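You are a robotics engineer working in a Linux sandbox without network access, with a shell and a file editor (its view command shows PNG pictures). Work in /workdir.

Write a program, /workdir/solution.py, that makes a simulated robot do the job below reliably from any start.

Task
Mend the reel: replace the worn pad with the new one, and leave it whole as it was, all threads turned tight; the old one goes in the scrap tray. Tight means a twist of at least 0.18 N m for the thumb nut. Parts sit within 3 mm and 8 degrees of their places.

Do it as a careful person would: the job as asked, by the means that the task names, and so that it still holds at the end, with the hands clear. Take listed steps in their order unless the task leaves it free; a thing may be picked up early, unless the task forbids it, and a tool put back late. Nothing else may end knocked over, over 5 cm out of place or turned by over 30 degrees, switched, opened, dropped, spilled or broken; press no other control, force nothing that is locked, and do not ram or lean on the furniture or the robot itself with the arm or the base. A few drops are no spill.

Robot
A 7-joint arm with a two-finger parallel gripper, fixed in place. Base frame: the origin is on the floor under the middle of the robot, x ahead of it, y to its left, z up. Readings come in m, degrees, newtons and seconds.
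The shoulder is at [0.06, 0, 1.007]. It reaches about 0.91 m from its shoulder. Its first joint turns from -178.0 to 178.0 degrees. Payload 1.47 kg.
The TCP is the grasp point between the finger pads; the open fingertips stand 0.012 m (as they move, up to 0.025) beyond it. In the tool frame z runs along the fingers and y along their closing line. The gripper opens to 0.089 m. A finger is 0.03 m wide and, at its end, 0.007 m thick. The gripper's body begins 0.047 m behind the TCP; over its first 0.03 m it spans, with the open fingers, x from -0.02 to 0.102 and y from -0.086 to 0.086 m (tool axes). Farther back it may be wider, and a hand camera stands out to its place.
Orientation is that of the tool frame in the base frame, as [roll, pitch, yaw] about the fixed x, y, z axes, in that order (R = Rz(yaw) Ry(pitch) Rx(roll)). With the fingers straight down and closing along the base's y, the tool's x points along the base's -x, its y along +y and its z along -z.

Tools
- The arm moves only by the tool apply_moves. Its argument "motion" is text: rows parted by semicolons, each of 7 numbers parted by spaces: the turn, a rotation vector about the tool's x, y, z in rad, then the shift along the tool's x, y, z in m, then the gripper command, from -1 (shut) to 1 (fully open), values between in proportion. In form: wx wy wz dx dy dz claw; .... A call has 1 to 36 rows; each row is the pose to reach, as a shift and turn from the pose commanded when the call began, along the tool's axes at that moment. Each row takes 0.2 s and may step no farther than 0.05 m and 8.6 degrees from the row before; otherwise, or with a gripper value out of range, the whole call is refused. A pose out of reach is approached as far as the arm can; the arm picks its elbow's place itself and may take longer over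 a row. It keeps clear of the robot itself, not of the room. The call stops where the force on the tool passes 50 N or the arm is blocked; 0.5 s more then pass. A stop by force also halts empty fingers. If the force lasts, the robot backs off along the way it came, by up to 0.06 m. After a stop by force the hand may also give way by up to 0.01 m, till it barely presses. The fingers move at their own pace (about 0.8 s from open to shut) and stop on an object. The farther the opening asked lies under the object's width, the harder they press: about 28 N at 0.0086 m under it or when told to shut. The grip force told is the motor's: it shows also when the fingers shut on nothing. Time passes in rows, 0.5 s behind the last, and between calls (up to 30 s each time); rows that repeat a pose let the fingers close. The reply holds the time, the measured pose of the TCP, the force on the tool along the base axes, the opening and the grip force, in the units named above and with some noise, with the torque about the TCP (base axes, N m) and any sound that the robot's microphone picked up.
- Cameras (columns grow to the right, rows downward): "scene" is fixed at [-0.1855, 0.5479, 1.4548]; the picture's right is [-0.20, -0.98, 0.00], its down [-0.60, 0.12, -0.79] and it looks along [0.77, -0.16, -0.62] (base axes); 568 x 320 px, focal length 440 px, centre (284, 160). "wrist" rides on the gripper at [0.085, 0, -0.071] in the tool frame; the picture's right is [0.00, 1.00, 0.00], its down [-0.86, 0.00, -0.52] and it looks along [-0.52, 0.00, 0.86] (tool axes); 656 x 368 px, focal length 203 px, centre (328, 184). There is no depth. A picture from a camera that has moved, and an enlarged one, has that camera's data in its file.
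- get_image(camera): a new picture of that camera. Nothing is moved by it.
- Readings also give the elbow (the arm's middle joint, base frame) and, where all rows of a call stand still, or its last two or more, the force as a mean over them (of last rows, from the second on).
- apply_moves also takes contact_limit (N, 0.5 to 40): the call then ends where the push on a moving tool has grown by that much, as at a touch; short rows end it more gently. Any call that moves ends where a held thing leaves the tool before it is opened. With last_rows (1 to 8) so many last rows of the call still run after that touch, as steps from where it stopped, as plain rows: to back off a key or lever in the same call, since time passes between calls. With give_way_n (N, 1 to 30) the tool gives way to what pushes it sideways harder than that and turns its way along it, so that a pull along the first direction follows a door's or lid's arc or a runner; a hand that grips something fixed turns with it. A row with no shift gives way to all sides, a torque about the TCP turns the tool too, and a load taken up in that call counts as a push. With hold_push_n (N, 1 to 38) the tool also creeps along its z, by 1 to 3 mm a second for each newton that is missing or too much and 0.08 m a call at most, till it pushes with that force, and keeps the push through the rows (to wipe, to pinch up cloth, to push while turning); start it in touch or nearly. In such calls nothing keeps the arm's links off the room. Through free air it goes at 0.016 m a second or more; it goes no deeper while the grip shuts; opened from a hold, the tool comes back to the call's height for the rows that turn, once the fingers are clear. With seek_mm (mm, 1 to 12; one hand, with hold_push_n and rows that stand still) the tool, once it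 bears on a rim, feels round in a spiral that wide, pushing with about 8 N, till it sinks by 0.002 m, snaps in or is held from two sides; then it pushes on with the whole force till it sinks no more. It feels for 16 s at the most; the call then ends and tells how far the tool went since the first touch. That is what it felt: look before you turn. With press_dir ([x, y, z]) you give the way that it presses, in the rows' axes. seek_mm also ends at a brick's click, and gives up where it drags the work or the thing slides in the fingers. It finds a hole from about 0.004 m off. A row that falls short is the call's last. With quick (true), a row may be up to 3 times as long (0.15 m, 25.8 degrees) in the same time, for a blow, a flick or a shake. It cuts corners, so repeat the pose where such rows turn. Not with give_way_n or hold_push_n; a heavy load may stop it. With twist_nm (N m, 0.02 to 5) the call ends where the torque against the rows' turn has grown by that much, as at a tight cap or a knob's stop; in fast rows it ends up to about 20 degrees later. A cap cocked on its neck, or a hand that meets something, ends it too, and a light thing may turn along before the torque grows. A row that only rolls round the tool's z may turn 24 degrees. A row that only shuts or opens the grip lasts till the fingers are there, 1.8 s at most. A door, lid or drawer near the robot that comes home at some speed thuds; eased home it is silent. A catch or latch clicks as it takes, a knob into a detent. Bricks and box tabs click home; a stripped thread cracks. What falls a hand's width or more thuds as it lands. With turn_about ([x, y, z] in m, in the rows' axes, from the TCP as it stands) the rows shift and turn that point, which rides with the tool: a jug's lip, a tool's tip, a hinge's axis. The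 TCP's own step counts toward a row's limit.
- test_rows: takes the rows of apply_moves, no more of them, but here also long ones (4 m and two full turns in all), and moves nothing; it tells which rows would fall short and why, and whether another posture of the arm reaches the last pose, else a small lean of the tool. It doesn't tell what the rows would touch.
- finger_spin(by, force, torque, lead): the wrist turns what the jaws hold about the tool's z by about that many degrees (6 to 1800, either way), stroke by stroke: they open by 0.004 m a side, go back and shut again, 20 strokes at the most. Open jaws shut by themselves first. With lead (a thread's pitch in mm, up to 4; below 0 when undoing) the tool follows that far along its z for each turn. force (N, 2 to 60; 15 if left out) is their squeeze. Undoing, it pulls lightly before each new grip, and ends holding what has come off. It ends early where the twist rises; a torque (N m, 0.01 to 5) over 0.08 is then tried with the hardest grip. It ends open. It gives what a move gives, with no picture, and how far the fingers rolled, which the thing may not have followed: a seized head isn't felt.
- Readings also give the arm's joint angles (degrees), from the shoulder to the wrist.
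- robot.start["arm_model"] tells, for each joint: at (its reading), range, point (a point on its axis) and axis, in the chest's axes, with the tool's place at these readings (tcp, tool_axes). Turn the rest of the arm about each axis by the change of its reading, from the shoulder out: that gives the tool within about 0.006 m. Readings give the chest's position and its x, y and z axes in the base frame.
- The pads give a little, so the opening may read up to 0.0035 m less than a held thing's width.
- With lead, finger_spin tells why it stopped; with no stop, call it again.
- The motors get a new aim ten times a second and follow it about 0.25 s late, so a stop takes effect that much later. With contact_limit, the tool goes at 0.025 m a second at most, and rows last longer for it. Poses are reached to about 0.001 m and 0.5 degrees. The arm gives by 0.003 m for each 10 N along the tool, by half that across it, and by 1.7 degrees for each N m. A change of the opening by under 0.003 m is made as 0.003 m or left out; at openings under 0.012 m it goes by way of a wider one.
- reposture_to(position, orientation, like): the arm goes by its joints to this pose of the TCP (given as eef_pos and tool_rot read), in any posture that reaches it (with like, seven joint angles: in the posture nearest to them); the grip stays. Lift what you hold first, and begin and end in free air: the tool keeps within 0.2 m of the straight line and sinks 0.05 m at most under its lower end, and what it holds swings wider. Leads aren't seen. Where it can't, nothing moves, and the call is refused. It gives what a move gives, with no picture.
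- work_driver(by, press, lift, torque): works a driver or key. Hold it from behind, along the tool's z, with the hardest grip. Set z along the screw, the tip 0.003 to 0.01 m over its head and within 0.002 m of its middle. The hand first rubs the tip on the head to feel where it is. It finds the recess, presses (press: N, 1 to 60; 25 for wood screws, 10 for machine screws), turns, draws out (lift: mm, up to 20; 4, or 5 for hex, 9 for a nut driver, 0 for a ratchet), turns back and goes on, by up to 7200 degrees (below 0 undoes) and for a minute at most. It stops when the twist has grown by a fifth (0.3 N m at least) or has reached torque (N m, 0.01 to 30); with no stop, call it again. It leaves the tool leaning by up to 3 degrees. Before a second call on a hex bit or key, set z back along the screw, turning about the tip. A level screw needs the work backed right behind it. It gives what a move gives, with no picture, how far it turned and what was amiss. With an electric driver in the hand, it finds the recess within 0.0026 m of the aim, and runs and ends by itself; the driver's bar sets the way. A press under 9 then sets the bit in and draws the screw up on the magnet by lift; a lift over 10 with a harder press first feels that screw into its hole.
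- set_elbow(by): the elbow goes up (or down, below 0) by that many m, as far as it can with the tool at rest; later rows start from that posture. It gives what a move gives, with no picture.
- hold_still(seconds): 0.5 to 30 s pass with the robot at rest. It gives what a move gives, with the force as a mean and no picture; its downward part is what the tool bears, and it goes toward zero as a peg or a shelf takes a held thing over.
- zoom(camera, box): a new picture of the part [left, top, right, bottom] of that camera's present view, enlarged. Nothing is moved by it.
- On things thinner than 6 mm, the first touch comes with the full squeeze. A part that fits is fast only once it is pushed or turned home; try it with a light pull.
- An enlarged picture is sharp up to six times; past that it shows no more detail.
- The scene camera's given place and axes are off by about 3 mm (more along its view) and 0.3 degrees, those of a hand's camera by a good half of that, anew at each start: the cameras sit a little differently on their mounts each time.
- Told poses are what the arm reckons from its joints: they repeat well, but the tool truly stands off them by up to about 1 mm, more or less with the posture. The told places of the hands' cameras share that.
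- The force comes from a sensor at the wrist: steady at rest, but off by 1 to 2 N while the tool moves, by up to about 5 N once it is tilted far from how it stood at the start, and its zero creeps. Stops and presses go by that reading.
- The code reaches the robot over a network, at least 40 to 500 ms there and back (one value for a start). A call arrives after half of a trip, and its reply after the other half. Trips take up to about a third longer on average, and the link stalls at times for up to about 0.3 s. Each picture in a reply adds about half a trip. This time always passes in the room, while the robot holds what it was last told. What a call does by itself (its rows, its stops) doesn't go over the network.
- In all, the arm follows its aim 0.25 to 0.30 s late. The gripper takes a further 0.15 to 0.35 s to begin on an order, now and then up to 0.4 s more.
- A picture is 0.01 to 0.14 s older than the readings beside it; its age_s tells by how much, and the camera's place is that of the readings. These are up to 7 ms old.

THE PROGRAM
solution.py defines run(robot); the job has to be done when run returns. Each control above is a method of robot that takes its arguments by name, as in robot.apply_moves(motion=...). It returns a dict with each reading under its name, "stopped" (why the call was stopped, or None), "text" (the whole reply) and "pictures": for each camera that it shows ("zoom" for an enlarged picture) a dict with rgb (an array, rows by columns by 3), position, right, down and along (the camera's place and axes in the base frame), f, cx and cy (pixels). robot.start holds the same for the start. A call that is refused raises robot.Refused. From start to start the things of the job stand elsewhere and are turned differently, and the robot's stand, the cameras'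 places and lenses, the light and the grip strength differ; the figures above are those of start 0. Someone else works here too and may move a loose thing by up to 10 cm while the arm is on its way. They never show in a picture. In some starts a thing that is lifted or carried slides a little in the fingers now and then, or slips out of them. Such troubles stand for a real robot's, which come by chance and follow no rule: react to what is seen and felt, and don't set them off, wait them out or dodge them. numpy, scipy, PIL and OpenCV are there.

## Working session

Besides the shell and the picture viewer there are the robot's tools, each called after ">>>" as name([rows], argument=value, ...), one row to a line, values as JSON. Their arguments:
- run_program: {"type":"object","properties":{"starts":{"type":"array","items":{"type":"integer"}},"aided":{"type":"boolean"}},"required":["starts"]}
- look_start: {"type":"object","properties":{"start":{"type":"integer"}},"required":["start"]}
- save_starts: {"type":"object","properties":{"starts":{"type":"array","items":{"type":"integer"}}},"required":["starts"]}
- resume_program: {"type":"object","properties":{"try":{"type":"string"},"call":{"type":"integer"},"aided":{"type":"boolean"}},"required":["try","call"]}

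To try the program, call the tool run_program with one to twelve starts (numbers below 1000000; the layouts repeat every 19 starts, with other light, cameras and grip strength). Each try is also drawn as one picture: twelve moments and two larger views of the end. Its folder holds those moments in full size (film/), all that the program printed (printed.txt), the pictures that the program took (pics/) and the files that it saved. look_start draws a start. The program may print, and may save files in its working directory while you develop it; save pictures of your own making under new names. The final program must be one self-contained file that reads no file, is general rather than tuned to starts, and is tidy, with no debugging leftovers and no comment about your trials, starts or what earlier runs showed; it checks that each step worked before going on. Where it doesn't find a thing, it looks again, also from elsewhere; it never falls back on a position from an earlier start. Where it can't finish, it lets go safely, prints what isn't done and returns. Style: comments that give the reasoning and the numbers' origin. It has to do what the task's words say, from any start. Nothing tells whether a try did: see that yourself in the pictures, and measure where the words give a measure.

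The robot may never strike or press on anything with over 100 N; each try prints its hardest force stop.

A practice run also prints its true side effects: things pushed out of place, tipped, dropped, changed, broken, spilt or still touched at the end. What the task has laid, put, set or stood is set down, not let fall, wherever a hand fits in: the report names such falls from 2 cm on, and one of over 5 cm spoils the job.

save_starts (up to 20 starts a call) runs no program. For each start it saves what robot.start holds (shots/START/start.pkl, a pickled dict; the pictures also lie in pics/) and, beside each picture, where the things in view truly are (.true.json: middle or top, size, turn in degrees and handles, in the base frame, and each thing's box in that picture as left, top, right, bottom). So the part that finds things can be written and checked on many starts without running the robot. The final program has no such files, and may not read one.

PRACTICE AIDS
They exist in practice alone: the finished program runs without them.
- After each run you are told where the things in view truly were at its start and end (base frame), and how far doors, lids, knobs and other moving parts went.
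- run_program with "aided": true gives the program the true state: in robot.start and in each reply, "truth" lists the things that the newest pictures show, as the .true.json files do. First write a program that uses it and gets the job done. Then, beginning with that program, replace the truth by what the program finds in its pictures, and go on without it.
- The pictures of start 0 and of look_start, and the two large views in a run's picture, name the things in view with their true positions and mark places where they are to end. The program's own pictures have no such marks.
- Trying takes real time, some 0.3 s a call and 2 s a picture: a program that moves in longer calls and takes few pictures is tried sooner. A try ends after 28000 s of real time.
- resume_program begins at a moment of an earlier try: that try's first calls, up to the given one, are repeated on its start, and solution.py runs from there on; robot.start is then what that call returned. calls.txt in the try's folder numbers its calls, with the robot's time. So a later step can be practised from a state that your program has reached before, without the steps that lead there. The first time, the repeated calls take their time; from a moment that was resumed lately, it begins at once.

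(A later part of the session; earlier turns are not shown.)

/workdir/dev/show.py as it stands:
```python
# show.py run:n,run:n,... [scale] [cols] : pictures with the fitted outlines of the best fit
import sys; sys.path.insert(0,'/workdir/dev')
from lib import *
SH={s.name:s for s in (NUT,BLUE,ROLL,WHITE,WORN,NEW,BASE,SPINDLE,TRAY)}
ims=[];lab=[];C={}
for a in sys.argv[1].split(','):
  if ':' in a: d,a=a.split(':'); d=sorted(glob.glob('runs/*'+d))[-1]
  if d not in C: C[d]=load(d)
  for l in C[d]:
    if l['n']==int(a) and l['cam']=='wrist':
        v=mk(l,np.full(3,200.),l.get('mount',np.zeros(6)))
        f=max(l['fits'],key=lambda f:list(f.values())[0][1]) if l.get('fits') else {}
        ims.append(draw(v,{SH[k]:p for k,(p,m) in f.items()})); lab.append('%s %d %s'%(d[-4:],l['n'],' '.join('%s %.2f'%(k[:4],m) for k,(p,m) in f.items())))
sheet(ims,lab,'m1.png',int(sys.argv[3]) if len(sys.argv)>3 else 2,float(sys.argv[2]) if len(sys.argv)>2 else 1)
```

>>> run_program(starts=[108,89,93,85,57,58,59,60,63,66,68,69], aided=true)

```text
start 108: the program ran to its end; ended at 643 s after 358 calls; force stops 0; side effects: none; picture: runs/018_start108/film.png
truly, at the start (base frame, m): reel base middle [0.507, 0.503, 0.789], turned -63.0 degrees; new pad middle [0.669, 0.216, 0.744], turned -130.0 degrees; white reel flange middle [0.507, 0.503, 0.79], turned -63.0 degrees; satin ribbon roll middle [0.507, 0.503, 0.795], turned -63.0 degrees; blue reel flange middle [0.507, 0.503, 0.816], turned -63.0 degrees; thumb nut middle [0.507, 0.503, 0.831], turned -63.0 degrees; scrap tray top [0.666, 0.394, 0.744], turned -50.0 degrees
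truly, at the end (base frame, m): reel base middle [0.507, 0.503, 0.789], turned -63.0 degrees; white reel flange middle [0.508, 0.504, 0.79], turned -65.0 degrees; satin ribbon roll middle [0.508, 0.504, 0.795], turned -53.0 degrees; blue reel flange middle [0.508, 0.503, 0.816], turned -64.0 degrees; thumb nut middle [0.507, 0.503, 0.831], turned -30.0 degrees; worn pad middle [0.666, 0.393, 0.748], turned 151.0 degrees; scrap tray top [0.666, 0.394, 0.744], turned -50.0 degrees; leaflet middle [0.616, 0.724, 0.873], turned -53.0 degrees; scrap tray middle [0.666, 0.394, 0.75], turned -50.0 degrees; thread mast middle [0.261, 0.785, 0.835], turned -135.0 degrees; mast block middle [0.261, 0.785, 0.76], turned -45.0 degrees; green serger cone middle [0.141, 0.665, 0.787], turned -135.0 degrees
plan {('white flange', False): 0.06, ('new pad', True): 0.015, ('worn pad', False): 0.03}
DROP ('white flange', False) 0.060 from the reel
t=168 n=95 Trying again: the white flange slipped out of the fingers.
DROP ('worn pad', False) 0.030 from the reel
t=245 n=132 Trying again: the worn pad slipped out of the fingers.
t=256 n=137 Trying again: the arm fell short of a place.
t=304 n=160 Trying again: the worn pad sat badly in the fingers.
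DROP ('new pad', True) 0.015 from the reel
t=352 n=190 Trying again: the new pad slipped out of the fingers.
t=363 n=196 Trying again: the arm fell short of a place.
t=415 n=217 Trying again: the arm fell short of a place.
t=580 n=320 Trying again: FAKE miss of the thumb nut.
t=640 n=356 Done: the reel is whole with the new pad, the nut is tight and the worn pad is in the tray.
real min 43

start 89: the program ran to its end; ended at 498 s after 287 calls; force stops 0; side effects: none; picture: runs/018_start89/film.png
truly, at the start (base frame, m): reel base middle [0.507, 0.503, 0.789], turned -63.0 degrees; new pad middle [0.669, 0.216, 0.744], turned -130.0 degrees; white reel flange middle [0.507, 0.503, 0.79], turned -63.0 degrees; satin ribbon roll middle [0.507, 0.503, 0.795], turned -63.0 degrees; blue reel flange middle [0.507, 0.503, 0.816], turned -63.0 degrees; thumb nut middle [0.507, 0.503, 0.831], turned -63.0 degrees; scrap tray top [0.666, 0.394, 0.744], turned -50.0 degrees
truly, at the end (base frame, m): reel base middle [0.507, 0.503, 0.789], turned -63.0 degrees; white reel flange middle [0.508, 0.503, 0.79], turned -64.0 degrees; satin ribbon roll middle [0.508, 0.504, 0.795], turned -63.0 degrees; blue reel flange middle [0.507, 0.504, 0.816], turned -63.0 degrees; thumb nut middle [0.507, 0.503, 0.831], turned -27.0 degrees; worn pad middle [0.665, 0.394, 0.748], turned -25.0 degrees; scrap tray top [0.666, 0.394, 0.744], turned -50.0 degrees; leaflet middle [0.616, 0.724, 0.873], turned -53.0 degrees; scrap tray middle [0.666, 0.394, 0.75], turned -50.0 degrees; thread mast middle [0.261, 0.785, 0.835], turned -135.0 degrees; mast block middle [0.261, 0.785, 0.76], turned -45.0 degrees; green serger cone middle [0.141, 0.665, 0.787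], turned -135.0 degrees
plan {('thumb nut', False): 0.11, ('new pad', True): 0.015, ('worn pad', False): 0.06}
DROP ('thumb nut', False) 0.109 from the reel
t=97 n=52 Trying again: the thumb nut slipped out of the fingers.
DROP ('worn pad', False) 0.059 from the reel
t=212 n=127 Trying again: the worn pad slipped out of the fingers.
DROP ('new pad', True) 0.015 from the reel
t=275 n=160 Trying again: the new pad slipped out of the fingers.
t=495 n=285 Done: the reel is whole with the new pad, the nut is tight and the worn pad is in the tray.
real min 34

start 93: the program ran to its end; ended at 555 s after 310 calls; force stops 0; side effects: none; picture: runs/018_start93/film.png
truly, at the start (base frame, m): reel base middle [0.414, 0.596, 0.789], turned 25.0 degrees; new pad middle [0.342, 0.423, 0.744], turned 21.0 degrees; white reel flange middle [0.414, 0.596, 0.79], turned 25.0 degrees; satin ribbon roll middle [0.414, 0.596, 0.795], turned 25.0 degrees; blue reel flange middle [0.414, 0.596, 0.816], turned 25.0 degrees; thumb nut middle [0.414, 0.596, 0.831], turned 25.0 degrees; scrap tray top [0.587, 0.469, 0.744], turned -32.0 degrees
truly, at the end (base frame, m): reel base middle [0.414, 0.596, 0.789], turned 25.0 degrees; white reel flange middle [0.415, 0.596, 0.79], turned 26.0 degrees; blue reel flange middle [0.414, 0.596, 0.816], turned -105.0 degrees; thumb nut middle [0.414, 0.596, 0.831], turned 43.0 degrees; worn pad middle [0.587, 0.469, 0.748], turned 116.0 degrees; scrap tray top [0.587, 0.469, 0.744], turned -32.0 degrees; scrap tray middle [0.587, 0.469, 0.75], turned -32.0 degrees; leaflet middle [0.626, 0.803, 0.873], turned -51.0 degrees; thread mast middle [0.155, 0.891, 0.835], turned -135.0 degrees; mast block middle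 [0.155, 0.891, 0.76], turned -45.0 degrees
plan {('white flange', False): 0.0, ('worn pad', False): 0.03, ('blue flange', True): 0.11}
DROP ('white flange', False) 0.001 from the reel
t=173 n=94 Trying again: the white flange slipped out of the fingers.
DROP ('worn pad', False) 0.030 from the reel
t=231 n=124 Trying again: the worn pad slipped out of the fingers.
t=241 n=129 Trying again: the arm fell short of a place.
t=276 n=143 Trying again: the arm fell short of a place.
DROP ('blue flange', True) 0.110 from the reel
t=395 n=223 Trying again: the blue flange slipped out of the fingers.
t=552 n=306 Done: the reel is whole with the new pad, the nut is tight and the worn pad is in the tray.
real min 38

start 85: the program ran to its end; ended at 272 s after 169 calls; force stops 0; side effects: reel pad worn was dropped, not set down; picture: runs/018_start85/film.png
truly, at the start (base frame, m): reel base middle [0.236, 0.422, 0.789], turned -107.0 degrees; new pad middle [0.469, 0.107, 0.744], turned 97.0 degrees; white reel flange middle [0.236, 0.422, 0.79], turned -107.0 degrees; satin ribbon roll middle [0.236, 0.422, 0.795], turned -107.0 degrees; blue reel flange middle [0.236, 0.422, 0.816], turned -107.0 degrees; thumb nut middle [0.236, 0.422, 0.831], turned -107.0 degrees; scrap tray top [0.474, 0.294, 0.744], turned 2.0 degrees; flower center middle [0.527, 0.004, 0.748], turned -135.0 degrees; leaf pair middle [0.583, 0.053, 0.744], turned -70.0 degrees; scrap tray middle [0.474, 0.294, 0.75], turned 2.0 degrees; leaf pair middle [0.58, -0.056, 0.744], turned -35.0 degrees
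truly, at the end (base frame, m): reel base middle [0.236, 0.422, 0.789], turned -107.0 degrees; new pad middle [0.469, 0.107, 0.744], turned 97.0 degrees; white reel flange middle [0.247, 0.583, 0.751], turned -49.0 degrees; satin ribbon roll middle [0.274, 0.259, 0.752], turned -126.0 degrees; blue reel flange middle [0.103, 0.475, 0.748], turned -96.0 degrees; thumb nut middle [0.148, 0.565, 0.747], turned -56.0 degrees; worn pad middle [0.236, 0.422, 0.774], turned -108.0 degrees; scrap tray top [0.474, 0.294, 0.744], turned 2.0 degrees; scrap tray middle [0.474, 0.294, 0.75], turned 2.0 degrees; thread mast middle [0.085, 0.75, 0.835], turned -135.0 degrees; leaflet middle [0.518, 0.651, 0.873], turned -49.0 degrees; green serger cone middle [-0.035, 0.629, 0.787], turned -135.0 degrees; mast block middle [0.085, 0.75, 0.76], turned -45.0 degrees
plan {('white flange', True): 0.015, ('white flange', False): 0.11, ('worn pad', False): 0.0}
DROP ('white flange', False) 0.110 from the reel
t=167 n=94 Trying again: the white flange slipped out of the fingers.
DROP ('worn pad', False) 0.000 from the reel
t=209 n=124 Trying again: the worn pad slipped out of the fingers.
t=222 n=134 Trying again: the fingers landed on something at the worn pad.
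t=234 n=142 Trying again: the fingers landed on something at the worn pad.
t=246 n=150 Trying again: the fingers landed on something at the worn pad.
t=257 n=158 Trying again: the fingers landed on something at the worn pad.
t=268 n=166 Trying again: the fingers landed on something at the worn pad.
t=268 n=166 Stopped, as six attempts failed.  Not done: lay the worn pad in the scrap tray; put on the new pad; put on the white flange; put on the ribbon roll; put on the blue flange; screw the thumb nut on tight.
real min 15

start 57: the program ran to its end; ended at 583 s after 361 calls; force stops 0; side effects: none; picture: runs/018_start57/film.png
truly, at the start (base frame, m): reel base middle [0.443, 0.56, 0.789], turned -80.0 degrees; new pad middle [0.553, 0.438, 0.744], turned 175.0 degrees; white reel flange middle [0.443, 0.56, 0.79], turned -80.0 degrees; satin ribbon roll middle [0.443, 0.56, 0.795], turned -80.0 degrees; blue reel flange middle [0.443, 0.56, 0.816], turned -80.0 degrees; thumb nut middle [0.443, 0.56, 0.831], turned -80.0 degrees; scrap tray top [0.602, 0.305, 0.744], turned -30.0 degrees; scrap tray middle [0.602, 0.305, 0.75], turned -30.0 degrees; flower center middle [0.633, 0.039, 0.748], turned -135.0 degrees; leaf pair middle [0.689, 0.089, 0.744], turned -70.0 degrees; pink blossom middle [0.764, 0.156, 0.744], turned -135.0 degrees
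truly, at the end (base frame, m): reel base middle [0.443, 0.56, 0.789], turned -80.0 degrees; white reel flange middle [0.443, 0.561, 0.79], turned -79.0 degrees; satin ribbon roll middle [0.444, 0.561, 0.795], turned -79.0 degrees; blue reel flange middle [0.443, 0.56, 0.816], turned -103.0 degrees; thumb nut middle [0.442, 0.561, 0.831], turned -169.0 degrees; worn pad middle [0.601, 0.305, 0.748], turned 150.0 degrees; scrap tray top [0.602, 0.305, 0.744], turned -30.0 degrees; leaflet middle [0.607, 0.695, 0.873], turned -45.0 degrees; thread mast middle [0.191, 0.785, 0.835], turned -135.0 degrees; scrap tray middle [0.602, 0.305, 0.75], turned -30.0 degrees; mast block middle [0.191, 0.785, 0.76], turned -45.0 degrees
plan {('blue flange', True): 0.06, ('thumb nut', False): 0.08, ('blue flange', False): 0.11}
t=33 n=23 Trying again: FAKE miss of the thumb nut.
DROP ('thumb nut', False) 0.080 from the reel
t=113 n=58 Trying again: the thumb nut slipped out of the fingers.
DROP ('blue flange', False) 0.110 from the reel
t=154 n=89 Trying again: the blue flange slipped out of the fingers.
DROP ('blue flange', True) 0.060 from the reel
t=354 n=223 Trying again: the blue flange slipped out of the fingers.
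t=465 n=297 Trying again: the thumb nut is not in its place on the spindle.
t=488 n=310 Trying again: the thumb nut is not in its place on the spindle.
t=511 n=322 Trying again: the thumb nut is not in its place on the spindle.
t=532 n=334 Trying again: the thumb nut is not in its place on the spindle.
t=555 n=346 Trying again: the thumb nut is not in its place on the spindle.
t=579 n=358 Trying again: the thumb nut is not in its place on the spindle.
t=579 n=358 Stopped, as six attempts failed.  Not done: screw the thumb nut on tight.
real min 48

start 58: the program ran to its end; ended at 594 s after 290 calls; force stops 0; side effects: none; picture: runs/018_start58/film.png
truly, at the start (base frame, m): reel base middle [0.404, 0.517, 0.789], turned -19.0 degrees; new pad middle [0.47, 0.274, 0.744], turned 122.0 degrees; white reel flange middle [0.404, 0.517, 0.79], turned -19.0 degrees; satin ribbon roll middle [0.404, 0.517, 0.795], turned -19.0 degrees; blue reel flange middle [0.404, 0.517, 0.816], turned -19.0 degrees; thumb nut middle [0.404, 0.517, 0.831], turned -19.0 degrees; scrap tray top [0.552, 0.365, 0.744], turned 147.0 degrees; green serger cone middle [0.071, 0.665, 0.787], turned -135.0 degrees
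truly, at the end (base frame, m): 
plan {('ribbon roll', False): 0.0, ('new pad', True): 0.11, ('worn pad', False): 0.015}
DROP ('ribbon roll', False) 0.001 from the reel
t=164 n=78 Trying again: the ribbon roll slipped out of the fingers.
DROP ('worn pad', False) 0.015 from the reel
t=253 n=123 Trying again: the worn pad slipped out of the fingers.
DROP ('new pad', True) 0.110 from the reel
t=326 n=157 Trying again: the new pad slipped out of the fingers.
t=589 n=288 Done: the reel is whole with the new pad, the nut is tight and the worn pad is in the tray.
real min 42

start 59: the program ran to its end; ended at 276 s after 147 calls; force stops 0; side effects: reel nut on the floor; picture: runs/018_start59/film.png
truly, at the start (base frame, m): reel base middle [0.436, 0.534, 0.789], turned -52.0 degrees; new pad middle [0.243, 0.553, 0.744], turned 88.0 degrees; white reel flange middle [0.436, 0.534, 0.79], turned -52.0 degrees; satin ribbon roll middle [0.436, 0.534, 0.795], turned -52.0 degrees; blue reel flange middle [0.436, 0.534, 0.816], turned -52.0 degrees; thumb nut middle [0.436, 0.534, 0.831], turned -52.0 degrees; scrap tray top [0.444, 0.283, 0.744], turned 116.0 degrees; scrap tray middle [0.444, 0.283, 0.75], turned 116.0 degrees; flower center middle [0.527, 0.145, 0.748], turned -135.0 degrees
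truly, at the end (base frame, m): reel base middle [0.436, 0.534, 0.789], turned -52.0 degrees; new pad middle [0.243, 0.553, 0.744], turned 88.0 degrees; white reel flange middle [0.436, 0.534, 0.79], turned -52.0 degrees; satin ribbon roll middle [0.436, 0.534, 0.795], turned -52.0 degrees; blue reel flange middle [0.435, 0.534, 0.816], turned -52.0 degrees; scrap tray top [0.444, 0.283, 0.744], turned 116.0 degrees; scrap tray middle [0.444, 0.283, 0.75], turned 116.0 degrees; leaf pair middle [0.583, 0.195, 0.744], turned -70.0 degrees; flower center middle [0.527, 0.145, 0.748], turned -135.0 degrees; pink blossom middle [0.658, 0.262, 0.744], turned -135.0 degrees; flower center middle [0.647, 0.124, 0.748], turned -135.0 degrees; leaf pair middle [0.58, 0.085, 0.744], turned -35.0 degrees; purple blossom middle [0.711, 0.188, 0.744], turned -118.0 degrees
plan {('thumb nut', False): 0.015, ('ribbon roll', True): 0.08, ('blue flange', False): 0.0}
DROP ('thumb nut', False) 0.015 from the reel
t=90 n=50 Trying again: the thumb nut slipped out of the fingers.
t=108 n=65 Trying again: the thumb nut is out of reach.
t=170 n=97 Trying again: the thumb nut was not found.
t=176 n=102 Trying again: the thumb nut is out of reach.
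t=257 n=135 Trying again: the thumb nut is out of reach.
t=274 n=146 Trying again: the thumb nut is out of reach.
t=274 n=146 Stopped, as six attempts failed.  Not done: take off the thumb nut; take off the blue flange; take off the ribbon roll; take off the white flange; lay the worn pad in the scrap tray; put on the new pad; put on the white flange; put on the ribbon roll; put on the blue flange; screw the thumb nut on tight.
real min 14

start 60: the program ran to its end; ended at 433 s after 280 calls; force stops 0; side effects: none; picture: runs/018_start60/film.png
truly, at the start (base frame, m): reel base middle [0.337, 0.45, 0.789], turned -46.0 degrees; new pad middle [0.413, 0.326, 0.744], turned -116.0 degrees; white reel flange middle [0.337, 0.45, 0.79], turned -46.0 degrees; satin ribbon roll middle [0.337, 0.45, 0.795], turned -46.0 degrees; blue reel flange middle [0.337, 0.45, 0.816], turned -46.0 degrees; thumb nut middle [0.337, 0.45, 0.831], turned -46.0 degrees; scrap tray top [0.485, 0.228, 0.744], turned -28.0 degrees; scrap tray middle [0.485, 0.228, 0.75], turned -28.0 degrees; leaflet middle [0.535, 0.533, 0.873], turned -40.0 degrees; leaf pair middle [0.583, 0.053, 0.744], turned -70.0 degrees; pink blossom middle [0.658, 0.12, 0.744], turned -135.0 degrees; flower center middle [0.527, 0.004, 0.748], turned -135.0 degrees
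truly, at the end (base frame, m): reel base middle [0.337, 0.45, 0.789], turned -46.0 degrees; white reel flange middle [0.337, 0.449, 0.79], turned 145.0 degrees; satin ribbon roll middle [0.337, 0.45, 0.795], turned -50.0 degrees; blue reel flange middle [0.337, 0.449, 0.816], turned -45.0 degrees; thumb nut middle [0.337, 0.45, 0.831], turned -7.0 degrees; worn pad middle [0.486, 0.227, 0.748], turned -175.0 degrees; scrap tray top [0.485, 0.228, 0.744], turned -28.0 degrees; leaflet middle [0.535, 0.533, 0.873], turned -40.0 degrees; scrap tray middle [0.485, 0.228, 0.75], turned -28.0 degrees; thread mast middle [0.085, 0.75, 0.835], turned -135.0 degrees; mast block middle [0.085, 0.75, 0.76], turned -45.0 degrees; green serger cone middle [-0.035, 0.629, 0.787], turned -135.0 degrees
plan {('white flange', True): 0.11, ('white flange', False): 0.11, ('ribbon roll', False): 0.03}
DROP ('ribbon roll', False) 0.030 from the reel
t=128 n=76 Trying again: the ribbon roll slipped out of the fingers.
DROP ('white flange', False) 0.110 from the reel
t=170 n=107 Trying again: the white flange slipped out of the fingers.
DROP ('white flange', True) 0.110 from the reel
t=263 n=173 Trying again: the white flange slipped out of the fingers.
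t=430 n=278 Done: the reel is whole with the new pad, the nut is tight and the worn pad is in the tray.
real min 32

start 63: the program ran to its end; ended at 548 s after 341 calls; force stops 0; side effects: none; picture: runs/018_start63/film.png
truly, at the start (base frame, m): reel base middle [0.421, 0.413, 0.789], turned -45.0 degrees; new pad middle [0.551, 0.174, 0.744], turned 72.0 degrees; white reel flange middle [0.421, 0.413, 0.79], turned -45.0 degrees; satin ribbon roll middle [0.421, 0.413, 0.795], turned -45.0 degrees; blue reel flange middle [0.421, 0.413, 0.816], turned -45.0 degrees; thumb nut middle [0.421, 0.413, 0.831], turned -45.0 degrees; scrap tray top [0.608, 0.304, 0.744], turned -44.0 degrees; flower center middle [0.633, 0.039, 0.748], turned -135.0 degrees; leaf pair middle [0.689, 0.089, 0.744], turned -70.0 degrees; scrap tray middle [0.608, 0.304, 0.75], turned -44.0 degrees; leaf pair middle [0.686, -0.021, 0.744], turned -35.0 degrees
truly, at the end (base frame, m): reel base middle [0.421, 0.413, 0.789], turned -45.0 degrees; white reel flange middle [0.421, 0.413, 0.79], turned 71.0 degrees; satin ribbon roll middle [0.422, 0.413, 0.795], turned -43.0 degrees; blue reel flange middle [0.421, 0.413, 0.816], turned -75.0 degrees; thumb nut middle [0.421, 0.413, 0.831], turned -131.0 degrees; worn pad middle [0.607, 0.303, 0.748], turned 7.0 degrees; scrap tray top [0.608, 0.304, 0.744], turned -44.0 degrees; scrap tray middle [0.608, 0.304, 0.75], turned -44.0 degrees; leaflet middle [0.638, 0.623, 0.873], turned -40.0 degrees
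plan {('white flange', True): 0.06, ('thumb nut', True): 0.045, ('worn pad', False): 0.11}
DROP ('worn pad', False) 0.110 from the reel
t=190 n=111 Trying again: the worn pad slipped out of the fingers.
t=263 n=163 Trying again: the white flange slipped out of the fingers.
DROP ('thumb nut', True) 0.046 from the reel
t=360 n=233 Trying again: the thumb nut slipped out of the fingers.
t=451 n=287 Trying again: the thumb nut is not in its place on the spindle.
t=484 n=302 Trying again: the thumb nut is not in its place on the spindle.
t=504 n=314 Trying again: the thumb nut is not in its place on the spindle.
t=524 n=326 Trying again: the thumb nut is not in its place on the spindle.
t=545 n=338 Trying again: the thumb nut is not in its place on the spindle.
t=545 n=338 Stopped, as six attempts failed.  Not done: screw the thumb nut on tight.
real min 44

start 66: the program ran to its end; ended at 268 s after 167 calls; force stops 0; side effects: reel pad worn was dropped, not set down; picture: runs/018_start66/film.png
truly, at the start (base frame, m): reel base middle [0.236, 0.422, 0.789], turned -107.0 degrees; new pad middle [0.469, 0.107, 0.744], turned 97.0 degrees; white reel flange middle [0.236, 0.422, 0.79], turned -107.0 degrees; blue reel flange middle [0.236, 0.422, 0.816], turned -107.0 degrees; thumb nut middle [0.236, 0.422, 0.831], turned -107.0 degrees; scrap tray top [0.474, 0.294, 0.744], turned 2.0 degrees; scrap tray middle [0.474, 0.294, 0.75], turned 2.0 degrees; leaf pair middle [0.583, 0.053, 0.744], turned -70.0 degrees; flower center middle [0.527, 0.004, 0.748], turned -135.0 degrees; pink blossom middle [0.658, 0.12, 0.744], turned -135.0 degrees
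truly, at the end (base frame, m): reel base middle [0.236, 0.421, 0.789], turned -107.0 degrees; new pad middle [0.469, 0.107, 0.744], turned 97.0 degrees; white reel flange middle [0.138, 0.567, 0.751], turned -98.0 degrees; satin ribbon roll middle [0.246, 0.585, 0.752], turned -130.0 degrees; blue reel flange middle [0.263, 0.261, 0.748], turned 8.0 degrees; thumb nut middle [0.11, 0.486, 0.747], turned -73.0 degrees; worn pad middle [0.236, 0.421, 0.774], turned -109.0 degrees; scrap tray top [0.474, 0.294, 0.744], turned 2.0 degrees; scrap tray middle [0.474, 0.294, 0.75], turned 2.0 degrees; leaflet middle [0.518, 0.651, 0.873], turned -49.0 degrees; thread mast middle [0.085, 0.75, 0.835], turned -135.0 degrees; green serger cone middle [-0.035, 0.629, 0.787], turned -135.0 degrees; mast block middle [0.085, 0.75, 0.76], turned -45.0 degrees
plan {('worn pad', False): 0.0, ('thumb nut', True): 0.015, ('blue flange', False): 0.11}
DROP ('blue flange', False) 0.110 from the reel
t=112 n=62 Trying again: the blue flange slipped out of the fingers.
DROP ('worn pad', False) 0.001 from the reel
t=206 n=122 Trying again: the worn pad slipped out of the fingers.
t=219 n=132 Trying again: the fingers landed on something at the worn pad.
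t=230 n=140 Trying again: the fingers landed on something at the worn pad.
t=242 n=148 Trying again: the fingers landed on something at the worn pad.
t=253 n=156 Trying again: the fingers landed on something at the worn pad.
t=264 n=164 Trying again: the fingers landed on something at the worn pad.
t=264 n=164 Stopped, as six attempts failed.  Not done: lay the worn pad in the scrap tray; put on the new pad; put on the white flange; put on the ribbon roll; put on the blue flange; screw the thumb nut on tight.
real min 16

start 68: the program ran to its end; ended at 247 s after 128 calls; force stops 0; side effects: none; picture: runs/018_start68/film.png
truly, at the start (base frame, m): reel base middle [0.525, 0.5, 0.789], turned -60.0 degrees; new pad middle [0.484, 0.186, 0.744], turned 109.0 degrees; white reel flange middle [0.525, 0.5, 0.79], turned -60.0 degrees; satin ribbon roll middle [0.525, 0.5, 0.795], turned -60.0 degrees; blue reel flange middle [0.525, 0.5, 0.816], turned -60.0 degrees; thumb nut middle [0.525, 0.5, 0.831], turned -60.0 degrees; scrap tray top [0.629, 0.328, 0.744], turned 155.0 degrees
truly, at the end (base frame, m): reel base middle [0.525, 0.5, 0.789], turned -60.0 degrees; new pad middle [0.484, 0.186, 0.744], turned 109.0 degrees; white reel flange middle [0.525, 0.501, 0.79], turned -59.0 degrees; satin ribbon roll middle [0.514, 0.382, 0.76], turned 38.0 degrees; blue reel flange middle [0.436, 0.372, 0.748], turned -65.0 degrees; thumb nut middle [0.392, 0.445, 0.747], turned -10.0 degrees; scrap tray top [0.629, 0.328, 0.744], turned 155.0 degrees; scrap tray middle [0.629, 0.328, 0.75], turned 155.0 degrees; leaflet middle [0.703, 0.654, 0.873], turned -45.0 degrees; pink blossom middle [0.799, 0.12, 0.744], turned -135.0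 degrees; leaf pair middle [0.725, 0.053, 0.744], turned -70.0 degrees
plan {('blue flange', True): 0.11, ('ribbon roll', False): 0.06, ('new pad', True): 0.0}
DROP ('ribbon roll', False) 0.060 from the reel
t=160 n=77 Trying again: the ribbon roll slipped out of the fingers.
t=184 n=89 Trying again: the fingers did not get hold of the ribbon roll.
t=201 n=98 Trying again: the fingers did not get hold of the ribbon roll.
t=214 n=107 Trying again: the fingers did not get hold of the ribbon roll.
t=228 n=116 Trying again: the fingers did not get hold of the ribbon roll.
t=242 n=125 Trying again: the fingers did not get hold of the ribbon roll.
t=242 n=125 Stopped, as six attempts failed.  Not done: take off the ribbon roll; take off the white flange; lay the worn pad in the scrap tray; put on the new pad; put on the white flange; put on the ribbon roll; put on the blue flange; screw the thumb nut on tight.
real min 14

start 69: the program ran to its end; ended at 323 s after 155 calls; force stops 0; side effects: none; picture: runs/018_start69/film.png
truly, at the start (base frame, m): reel base middle [0.344, 0.293, 0.789], turned -109.0 degrees; new pad middle [0.385, 0.135, 0.744], turned -138.0 degrees; white reel flange middle [0.344, 0.293, 0.79], turned -109.0 degrees; satin ribbon roll middle [0.344, 0.293, 0.795], turned -109.0 degrees; blue reel flange middle [0.344, 0.293, 0.816], turned -109.0 degrees; thumb nut middle [0.344, 0.293, 0.831], turned -109.0 degrees; scrap tray top [0.59, 0.234, 0.744], turned -41.0 degrees; green serger cone middle [0.0, 0.594, 0.787], turned -135.0 degrees; thread mast middle [0.12, 0.714, 0.835], turned -135.0 degrees
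truly, at the end (base frame, m): reel base middle [0.344, 0.293, 0.789], turned -109.0 degrees; new pad middle [0.385, 0.135, 0.744], turned -138.0 degrees; white reel flange middle [0.344, 0.293, 0.79], turned -109.0 degrees; satin ribbon roll middle [0.345, 0.293, 0.795], turned -110.0 degrees; blue reel flange middle [0.302, 0.304, 0.795], turned -97.0 degrees; thumb nut middle [0.234, 0.418, 0.747], turned -45.0 degrees; scrap tray top [0.59, 0.234, 0.744], turned -41.0 degrees; flower center middle [0.562, -0.032, 0.748], turned -135.0 degrees; leaf pair middle [0.619, 0.018, 0.744], turned -70.0 degrees; leaf pair middle [0.615, -0.092, 0.744], turned -35.0 degrees; scrap tray middle [0.59, 0.234, 0.75], turned -41.0 degrees; pink blossom middle [0.693, 0.085, 0.744], turned -135.0 degrees; flower center middle [0.682, -0.053, 0.748], turned -135.0 degrees; purple blossom middle [0.746, 0.011, 0.744], turned -118.0 degrees
plan {('blue flange', False): 0.015, ('thumb nut', True): 0.11, ('worn pad', False): 0.08}
DROP ('blue flange', False) 0.014 from the reel
t=126 n=62 Trying again: the blue flange slipped out of the fingers.
t=184 n=88 Trying again: the blue flange was not found.
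t=214 n=104 Trying again: the blue flange was not found.
t=250 n=121 Trying again: the blue flange was not found.
t=284 n=137 Trying again: the blue flange was not found.
t=320 n=154 Trying again: the blue flange was not found.
t=320 n=154 Stopped, as six attempts failed.  Not done: take off the blue flange; take off the ribbon roll; take off the white flange; lay the worn pad in the scrap tray; put on the new pad; put on the white flange; put on the ribbon roll; put on the blue flange; screw the thumb nut on tight.
real min 17
```

```bash
cd /workdir; awk -v a=124 -v b=135 '$1 ~ /^[0-9]+$/ {p=($1>=a && $1<=b)} p' runs/018_start85/log.txt | grep -v "^    [a-z]" | sed 's/fetch>approach>//; s/ J \[[^]]*\]//' | cut -c1-150 | awk '!s[$0]++'; python dev/show.py 018_start85:130,132 1 2
```

```text
124 [4s] mv1  t 209.3 [0.2364, 0.4216, 0.8766] [-179.9, 0.1, -134.9] F [-0.2, -0.3, -0.3] T [0.05, -0.04, -0.02] gap 0.0 17.1  
PRINT Trying again: the worn pad slipped out of the fingers.
125 [3s] mv1  t 210.8 [0.2364, 0.4216, 0.8766] [-179.9, 0.1, -134.9] F [-0.2, -0.2, -0.2] T [0.04, -0.06, -0.01] gap 0.0417 0.0  
126 [2s] mv1  t 211.7 [0.2368, 0.4218, 0.8849] [-179.8, 0.1, -134.9] F [-0.3, -0.3, -0.1] T [0.05, -0.06, -0.01] gap 0.0417 0.2  
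127 [2s] mv1  t 212.5 [0.2371, 0.4219, 0.9151] [-179.9, 0.2, -134.9] F [-0.2, -0.3, 0.0] T [0.05, -0.05, -0.01] gap 0.0417 0.1  
128 get_image 
      fit whereabouts>candidates>recognise worn 0.71 reel 1.00 spindle 0.95 | reel [0.2364, 0.4215, 0.74] tilt 0.0 reel [0.2364, 0.4215] yaw 72.9
129 [3s] mv4  t 214.4 [0.2478, 0.4333, 0.8853] [179.9, -0.2, -163.5] F [-0.2, -0.2, -0.1] T [0.04, -0.05, -0.01] gap 0.0417 0.1  
130 zoom 
      fit confirm>recognise worn 0.56 reel 1.00 spindle 0.97 | reel [0.2364, 0.4215, 0.74] tilt 0.0 reel [0.2364, 0.4215] yaw 72.9
      fit confirm>recognise worn 0.47 reel 1.00 spindle 0.97 | reel [0.2364, 0.4215, 0.74] tilt 0.0 reel [0.2364, 0.4215] yaw 72.9
      fit confirm>recognise worn 0.91 reel 1.00 spindle 0.97 | reel [0.2364, 0.4215, 0.74] tilt 0.0 reel [0.2364, 0.4215] yaw 72.9
131 [3s] mv4  t 216.2 [0.2423, 0.4246, 0.8721] [179.9, -0.2, -138.3] F [-0.3, -0.3, 0.0] T [0.05, -0.06, -0.01] gap 0.0615 0.1  
132 zoom 
      fit confirm>recognise worn 0.89 reel 1.00 spindle 0.91 | reel [0.2364, 0.4215, 0.74] tilt 0.0 reel [0.2364, 0.4215] yaw 72.9
133 [2s] mv1  t 217.3 [0.2407, 0.4281, 0.8725] [180.0, -0.1, -138.3] F [-0.2, -0.3, -0.1] T [0.06, -0.05, 0.0] gap 0.0615 0.0  
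134 [9s] mv24 {'contact_limit': 4} t 222.5 [0.241, 0.4287, 0.7921] [179.9, -0.1, -138.4] F [-0.6, -0.8, 0.9] T [0.07, -0.08, 0.0] gap 0.0615 0.1 STOP 
PRINT Trying again: the fingers landed on something at the worn pad.
135 [4s] mv1  t 224.0 [0.241, 0.4287, 0.7921] [179.9, -0.1, -138.4] F [-0.3, -0.3, 0.0] T [0.06, -0.06, 0.01] gap 0.0735 0.1  
```

```bash
cd /workdir && awk -v a=290 -v b=304 '$1 ~ /^[0-9]+$/ {p=($1>=a && $1<=b)} p' runs/018_start57/log.txt | sed 's/ J \[[^]]*\]//' | cut -c1-170; awk -v a=285 -v b=287 '$1 ~ /^[0-9]+$/ {p=($1>=a && $1<=b)} p' runs/018_start63/log.txt | sed 's/ J \[[^]]*\]//' | cut -c1-170; cat dev/show.py
```

```text
290 [10s] mv21  t 447.9 [0.4431, 0.56, 0.8838] [179.8, -0.1, -146.6] F [0.8, -0.2, -0.3] T [0.04, 0.12, 0.01] gap 0.0418 0.1  
291 [2s] mv2  t 449.0 [0.4429, 0.5599, 0.8836] [179.8, -0.1, -146.8] F [0.5, -0.4, -0.3] T [0.06, 0.08, 0.01] gap 0.0418 0.1  
292 zoom 
      fit tighten>screw_in>reach_nut>check_top>see_reel>fit_reel reel 1.00 spindle 0.40 white 0.83 blue 0.98 thumb 1.00 | thumb nut [0.4431, 0.5606, 0.82] tilt 0.0 reel [
293 [3s] mv1  t 450.1 [0.4429, 0.5599, 0.8836] [179.8, -0.1, -146.8] F [0.5, -0.4, -0.5] T [0.05, 0.07, 0.01] gap 0.0418 0.0  
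294 [6s] mv9 {'contact_limit': 4} t 452.6 [0.4432, 0.5609, 0.8491] [179.8, -0.1, -146.8] F [0.3, -0.8, -0.4] T [0.11, 0.05, 0.01] gap 0.0418 0.1  
295 [127s] mv36 {'twist_nm': 0.15} t 461.1 [0.4433, 0.5605, 0.8495] [179.8, 0.1, -101.9] F [0.4, -0.5, -0.1] T [0.04, 0.04, 0.01] gap 0.0276 28.0  
296 [23s] mv15  t 465.4 [0.4428, 0.5609, 0.8494] [-179.9, -0.1, -146.8] F [0.5, 0.0, 0.0] T [0.0, 0.09, 0.01] gap 0.0418 0.1  
297 zoom 
      fit tighten>screw_in>reach_nut>check_top>see_reel>fit_reel reel 1.00 spindle 0.30 white 0.87 blue 0.98 thumb 0.97 | thumb nut [0.443, 0.5603, 0.8205] tilt 0.0 reel 
PRINT Trying again: the thumb nut is not in its place on the spindle.
    reel base [0.443, 0.56, 0.789] -80.0 0 [0.74, 0.838] 297
    new pad [0.443, 0.56, 0.774] -168.0 0 [0.77, 0.779] 297
    white reel flange [0.443, 0.561, 0.79] -79.0 0 [0.779, 0.801] 297
    satin ribbon roll [0.444, 0.561, 0.795] -79.0 0 [0.783, 0.808] 297
    blue reel flange [0.442, 0.56, 0.816] -99.0 0 [0.808, 0.824] 297
    thumb nut [0.443, 0.56, 0.831] -34.0 180 [0.824, 0.839] 297
    scrap tray [0.602, 0.305, 0.75] -30.0 0 [0.74, 0.76] 297
    worn pad [0.601, 0.305, 0.748] 150.0 0 [0.744, 0.753] 297
298 [4s] mv1  t 467.0 [0.4427, 0.5608, 0.8492] [-179.9, -0.1, -146.9] F [0.7, -0.1, 0.1] T [0.01, 0.11, 0.01] gap 0.0539 0.2  
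299 [2s] mv1  t 467.9 [0.4427, 0.5598, 0.8844] [-179.9, -0.2, -146.9] F [0.7, -0.4, -0.6] T [0.06, 0.11, 0.0] gap 0.0539 0.0  
300 [3s] mv2  t 469.1 [0.4436, 0.561, 0.8852] [-179.9, -0.1, -146.9] F [0.6, -0.2, -0.5] T [0.04, 0.08, 0.0] gap 0.0539 0.3  
301 zoom 
      fit tighten>nut_on_spindle>see_reel>fit_reel reel 1.00 spindle 0.43 white 0.80 blue 0.98 thumb 1.00 | thumb nut [0.4428, 0.56, 0.8203] tilt 0.0 reel [0.4428, 0.5601
302 zoom 
      fit tighten>nut_on_spindle>see_reel>fit_reel reel 1.00 white 0.80 blue 0.98 thumb 0.53 | thumb nut [0.4428, 0.5602, 0.8269] tilt 0.0 reel [0.4428, 0.5602] yaw 99.7
303 zoom 
      fit tighten>nut_on_spindle>see_reel>fit_reel reel 1.00 white 0.80 blue 0.98 thumb 0.61 | thumb nut [0.4428, 0.5601, 0.8328] tilt 0.0 reel [0.4428, 0.5602] yaw 99.7
304 [3s] mv2  t 471.4 [0.4434, 0.561, 0.885] [-179.9, -0.1, -146.9] F [0.4, 0.0, -0.5] T [0.0, 0.07, 0.01] gap 0.0418 0.0  
285 [125s] mv36 {'twist_nm': 0.15} t 446.7 [0.4202, 0.4126, 0.8505] [-180.0, -0.1, -108.8] F [-0.3, -0.5, -0.1] T [-0.03, 0.0, 0.0] gap 0.0277 28.2  
286 [17s] mv15  t 450.7 [0.4199, 0.4133, 0.8501] [179.9, 0.1, -153.4] F [0.0, -0.2, -0.9] T [0.01, 0.0, 0.0] gap 0.0421 0.1  
287 zoom 
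      fit tighten>screw_in>reach_nut>check_top>see_reel>fit_reel reel 1.00 spindle 0.40 white 0.87 blue 1.00 thumb 0.86 | thumb nut [0.4211, 0.4128, 0.8208] tilt 0.0 reel
PRINT Trying again: the thumb nut is not in its place on the spindle.
    reel base [0.421, 0.413, 0.789] -45.0 0 [0.74, 0.838] 287
    new pad [0.422, 0.413, 0.774] 102.0 0 [0.77, 0.779] 287
    white reel flange [0.422, 0.413, 0.79] 71.0 0 [0.779, 0.801] 287
    satin ribbon roll [0.422, 0.413, 0.795] -43.0 0 [0.783, 0.808] 287
    blue reel flange [0.421, 0.414, 0.816] -71.0 0 [0.808, 0.824] 287
    thumb nut [0.421, 0.414, 0.831] 4.0 180 [0.824, 0.839] 287
    scrap tray [0.608, 0.304, 0.75] -44.0 0 [0.74, 0.76] 287
    worn pad [0.607, 0.303, 0.748] 7.0 0 [0.744, 0.753] 287
# show.py run:n,run:n,... [scale] [cols] : pictures with the fitted outlines of the best fit
import sys; sys.path.insert(0,'/workdir/dev')
from lib import *
SH={s.name:s for s in (NUT,BLUE,ROLL,WHITE,WORN,NEW,BASE,SPINDLE,TRAY)}
ims=[];lab=[];C={}
for a in sys.argv[1].split(','):
  if ':' in a: d,a=a.split(':'); d=sorted(glob.glob('runs/*'+d))[-1]
  if d not in C: C[d]=load(d)
  for l in C[d]:
    if l['n']==int(a) and l['cam']=='wrist':
        v=mk(l,np.full(3,200.),l.get('mount',np.zeros(6)))
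        f=max(l['fits'],key=lambda f:list(f.values())[0][1]) if l.get('fits') else {}
        ims.append(draw(v,{SH[k]:p for k,(p,m) in f.items()})); lab.append('%s %d %s'%(d[-4:],l['n'],' '.join('%s %.2f'%(k[:4],m) for k,(p,m) in f.items())))
sheet(ims,lab,'m1.png',int(sys.argv[3]) if len(sys.argv)>3 else 2,float(sys.argv[2]) if len(sys.argv)>2 else 1)
```

```bash
cd /workdir && grep -A9 "PRINT.*did not get hold" runs/018_start68/log.txt | grep "roll" | head -8; awk -v a=77 -v b=89 '$1 ~ /^[0-9]+$/ {p=($1>=a && $1<=b)} p' runs/018_start68/log.txt | grep -v "^    [a-z]" | sed 's/fetch>approach>//; s/ J \[[^]]*\]//' | cut -c1-150 | awk '!s[$0]++'; grep -A9 "PRINT.*not found" runs/018_start69/log.txt | grep "blue reel" | head -2;  grep -n "zoom\|get_image" runs/018_start69/log.txt | awk -F: '{print $2}' | awk '$1>62 && $1<90' | tr '\n' ' '; python dev/show.py 018_start68:81,84,86,018_start69:66,018_start57:297,018_start85:132 1 3
```

```text
PRINT Trying again: the fingers did not get hold of the ribbon roll.
    satin ribbon roll [0.515, 0.382, 0.761] 40.0 162 [0.736, 0.785] 89
PRINT Trying again: the fingers did not get hold of the ribbon roll.
    satin ribbon roll [0.514, 0.383, 0.761] 39.0 161 [0.736, 0.785] 98
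PRINT Trying again: the fingers did not get hold of the ribbon roll.
    satin ribbon roll [0.513, 0.383, 0.761] 39.0 161 [0.736, 0.785] 107
PRINT Trying again: the fingers did not get hold of the ribbon roll.
    satin ribbon roll [0.514, 0.382, 0.76] 38.0 162 [0.736, 0.785] 116
77 [8s] mv1  t 159.7 [0.5164, 0.441, 0.877] [179.8, -0.3, -162.6] F [-0.1, -0.4, -0.3] T [0.07, -0.01, 0.0] gap 0.0 20.1  
PRINT Trying again: the ribbon roll slipped out of the fingers.
78 [3s] mv1  t 161.4 [0.5164, 0.441, 0.877] [179.8, -0.3, -162.6] F [-0.1, -0.4, -0.4] T [0.06, -0.01, 0.0] gap 0.0416 0.1  
79 [2s] mv1  t 162.6 [0.5161, 0.4405, 0.8846] [179.8, -0.3, -162.6] F [-0.2, -0.4, -0.5] T [0.06, -0.02, 0.0] gap 0.0416 0.0  
80 [3s] mv1  t 163.8 [0.516, 0.4412, 0.9155] [179.8, -0.2, -162.6] F [-0.1, -0.4, -0.1] T [0.05, -0.01, -0.01] gap 0.0416 0.1  
81 get_image 
      fit whereabouts>candidates>recognise ribbon 0.42 | ribbon roll [0.5169, 0.3789, 0.74] tilt 0.0 
      fit whereabouts>candidates>recognise ribbon 0.82 | ribbon roll [0.5143, 0.3859, 0.75] tilt 20.1 
      fit whereabouts>candidates>recognise ribbon 0.31 | ribbon roll [0.511, 0.4103, 0.7701] tilt 92.3 
82 [9s] mv12  t 169.5 [0.5137, 0.4162, 0.8852] [180.0, -7.9, 112.7] F [-0.4, -0.3, -0.2] T [0.05, -0.06, -0.01] gap 0.0416 0.1  
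83 [6s] mv12  t 172.8 [0.5102, 0.3803, 0.8857] [179.9, -14.6, 40.0] F [0.2, -0.3, -0.2] T [0.04, -0.02, 0.0] gap 0.0416 0.1  
84 zoom 
      fit confirm>recognise ribbon 0.73 | ribbon roll [0.5142, 0.3816, 0.74] tilt 0.0 
      fit confirm>recognise ribbon 0.61 | ribbon roll [0.5146, 0.3806, 0.74] tilt 0.0 
      fit confirm>recognise ribbon 0.70 | ribbon roll [0.5142, 0.3831, 0.74] tilt 0.0 
      fit confirm>recognise ribbon 0.55 | ribbon roll [0.5121, 0.3797, 0.74] tilt 0.0 
      fit confirm>recognise ribbon 0.58 | ribbon roll [0.514, 0.3788, 0.74] tilt 0.0 
      fit confirm>recognise ribbon 1.00 | ribbon roll [0.515, 0.3851, 0.7495] tilt 17.9 
85 [6s] mv13  t 177.2 [0.5202, 0.3781, 0.8166] [179.8, -22.8, 130.7] F [-0.4, -0.1, -0.3] T [0.04, -0.05, -0.03] gap 0.0696 0.0  
86 zoom 
      fit confirm>recognise ribbon 0.80 | ribbon roll [0.514, 0.3831, 0.74] tilt 0.0 
      fit confirm>recognise ribbon 0.73 | ribbon roll [0.514, 0.3833, 0.74] tilt 0.0 
      fit confirm>recognise ribbon 0.79 | ribbon roll [0.514, 0.3836, 0.74] tilt 0.0 
      fit confirm>recognise ribbon 0.62 | ribbon roll [0.5117, 0.3817, 0.74] tilt 0.0 
      fit confirm>recognise ribbon 0.69 | ribbon roll [0.5132, 0.3793, 0.74] tilt 0.0 
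      fit confirm>recognise ribbon 1.00 | ribbon roll [0.5142, 0.3855, 0.7492] tilt 18.2 
87 [3s] mv1  t 179.0 [0.5187, 0.3779, 0.8168] [179.8, -22.8, 130.5] F [-0.4, -0.2, -0.4] T [0.04, -0.04, -0.04] gap 0.0696 0.0  
88 [5s] mv11 {'contact_limit': 4} t 182.2 [0.5195, 0.3778, 0.7726] [179.8, -22.8, 130.5] F [-0.3, -0.2, -0.3] T [0.04, -0.03, -0.02] gap 0.0696 0.2  
89 [5s] mv1  t 184.2 [0.5193, 0.3777, 0.7725] [-179.8, -22.9, 130.4] F [-0.4, -0.2, -0.3] T [0.04, -0.03, -0.02] gap 0.0598 28.0  
PRINT Trying again: the fingers did not get hold of the ribbon roll.
    blue reel flange [0.302, 0.304, 0.795] -97.0 59 [0.754, 0.836] 88
    blue reel flange [0.302, 0.304, 0.795] -97.0 59 [0.754, 0.836] 104
65 get_image  67 get_image  69 zoom  71 zoom  73 zoom  75 get_image  77 get_image  80 zoom  82 zoom  85 zoom  88 get_image  
```

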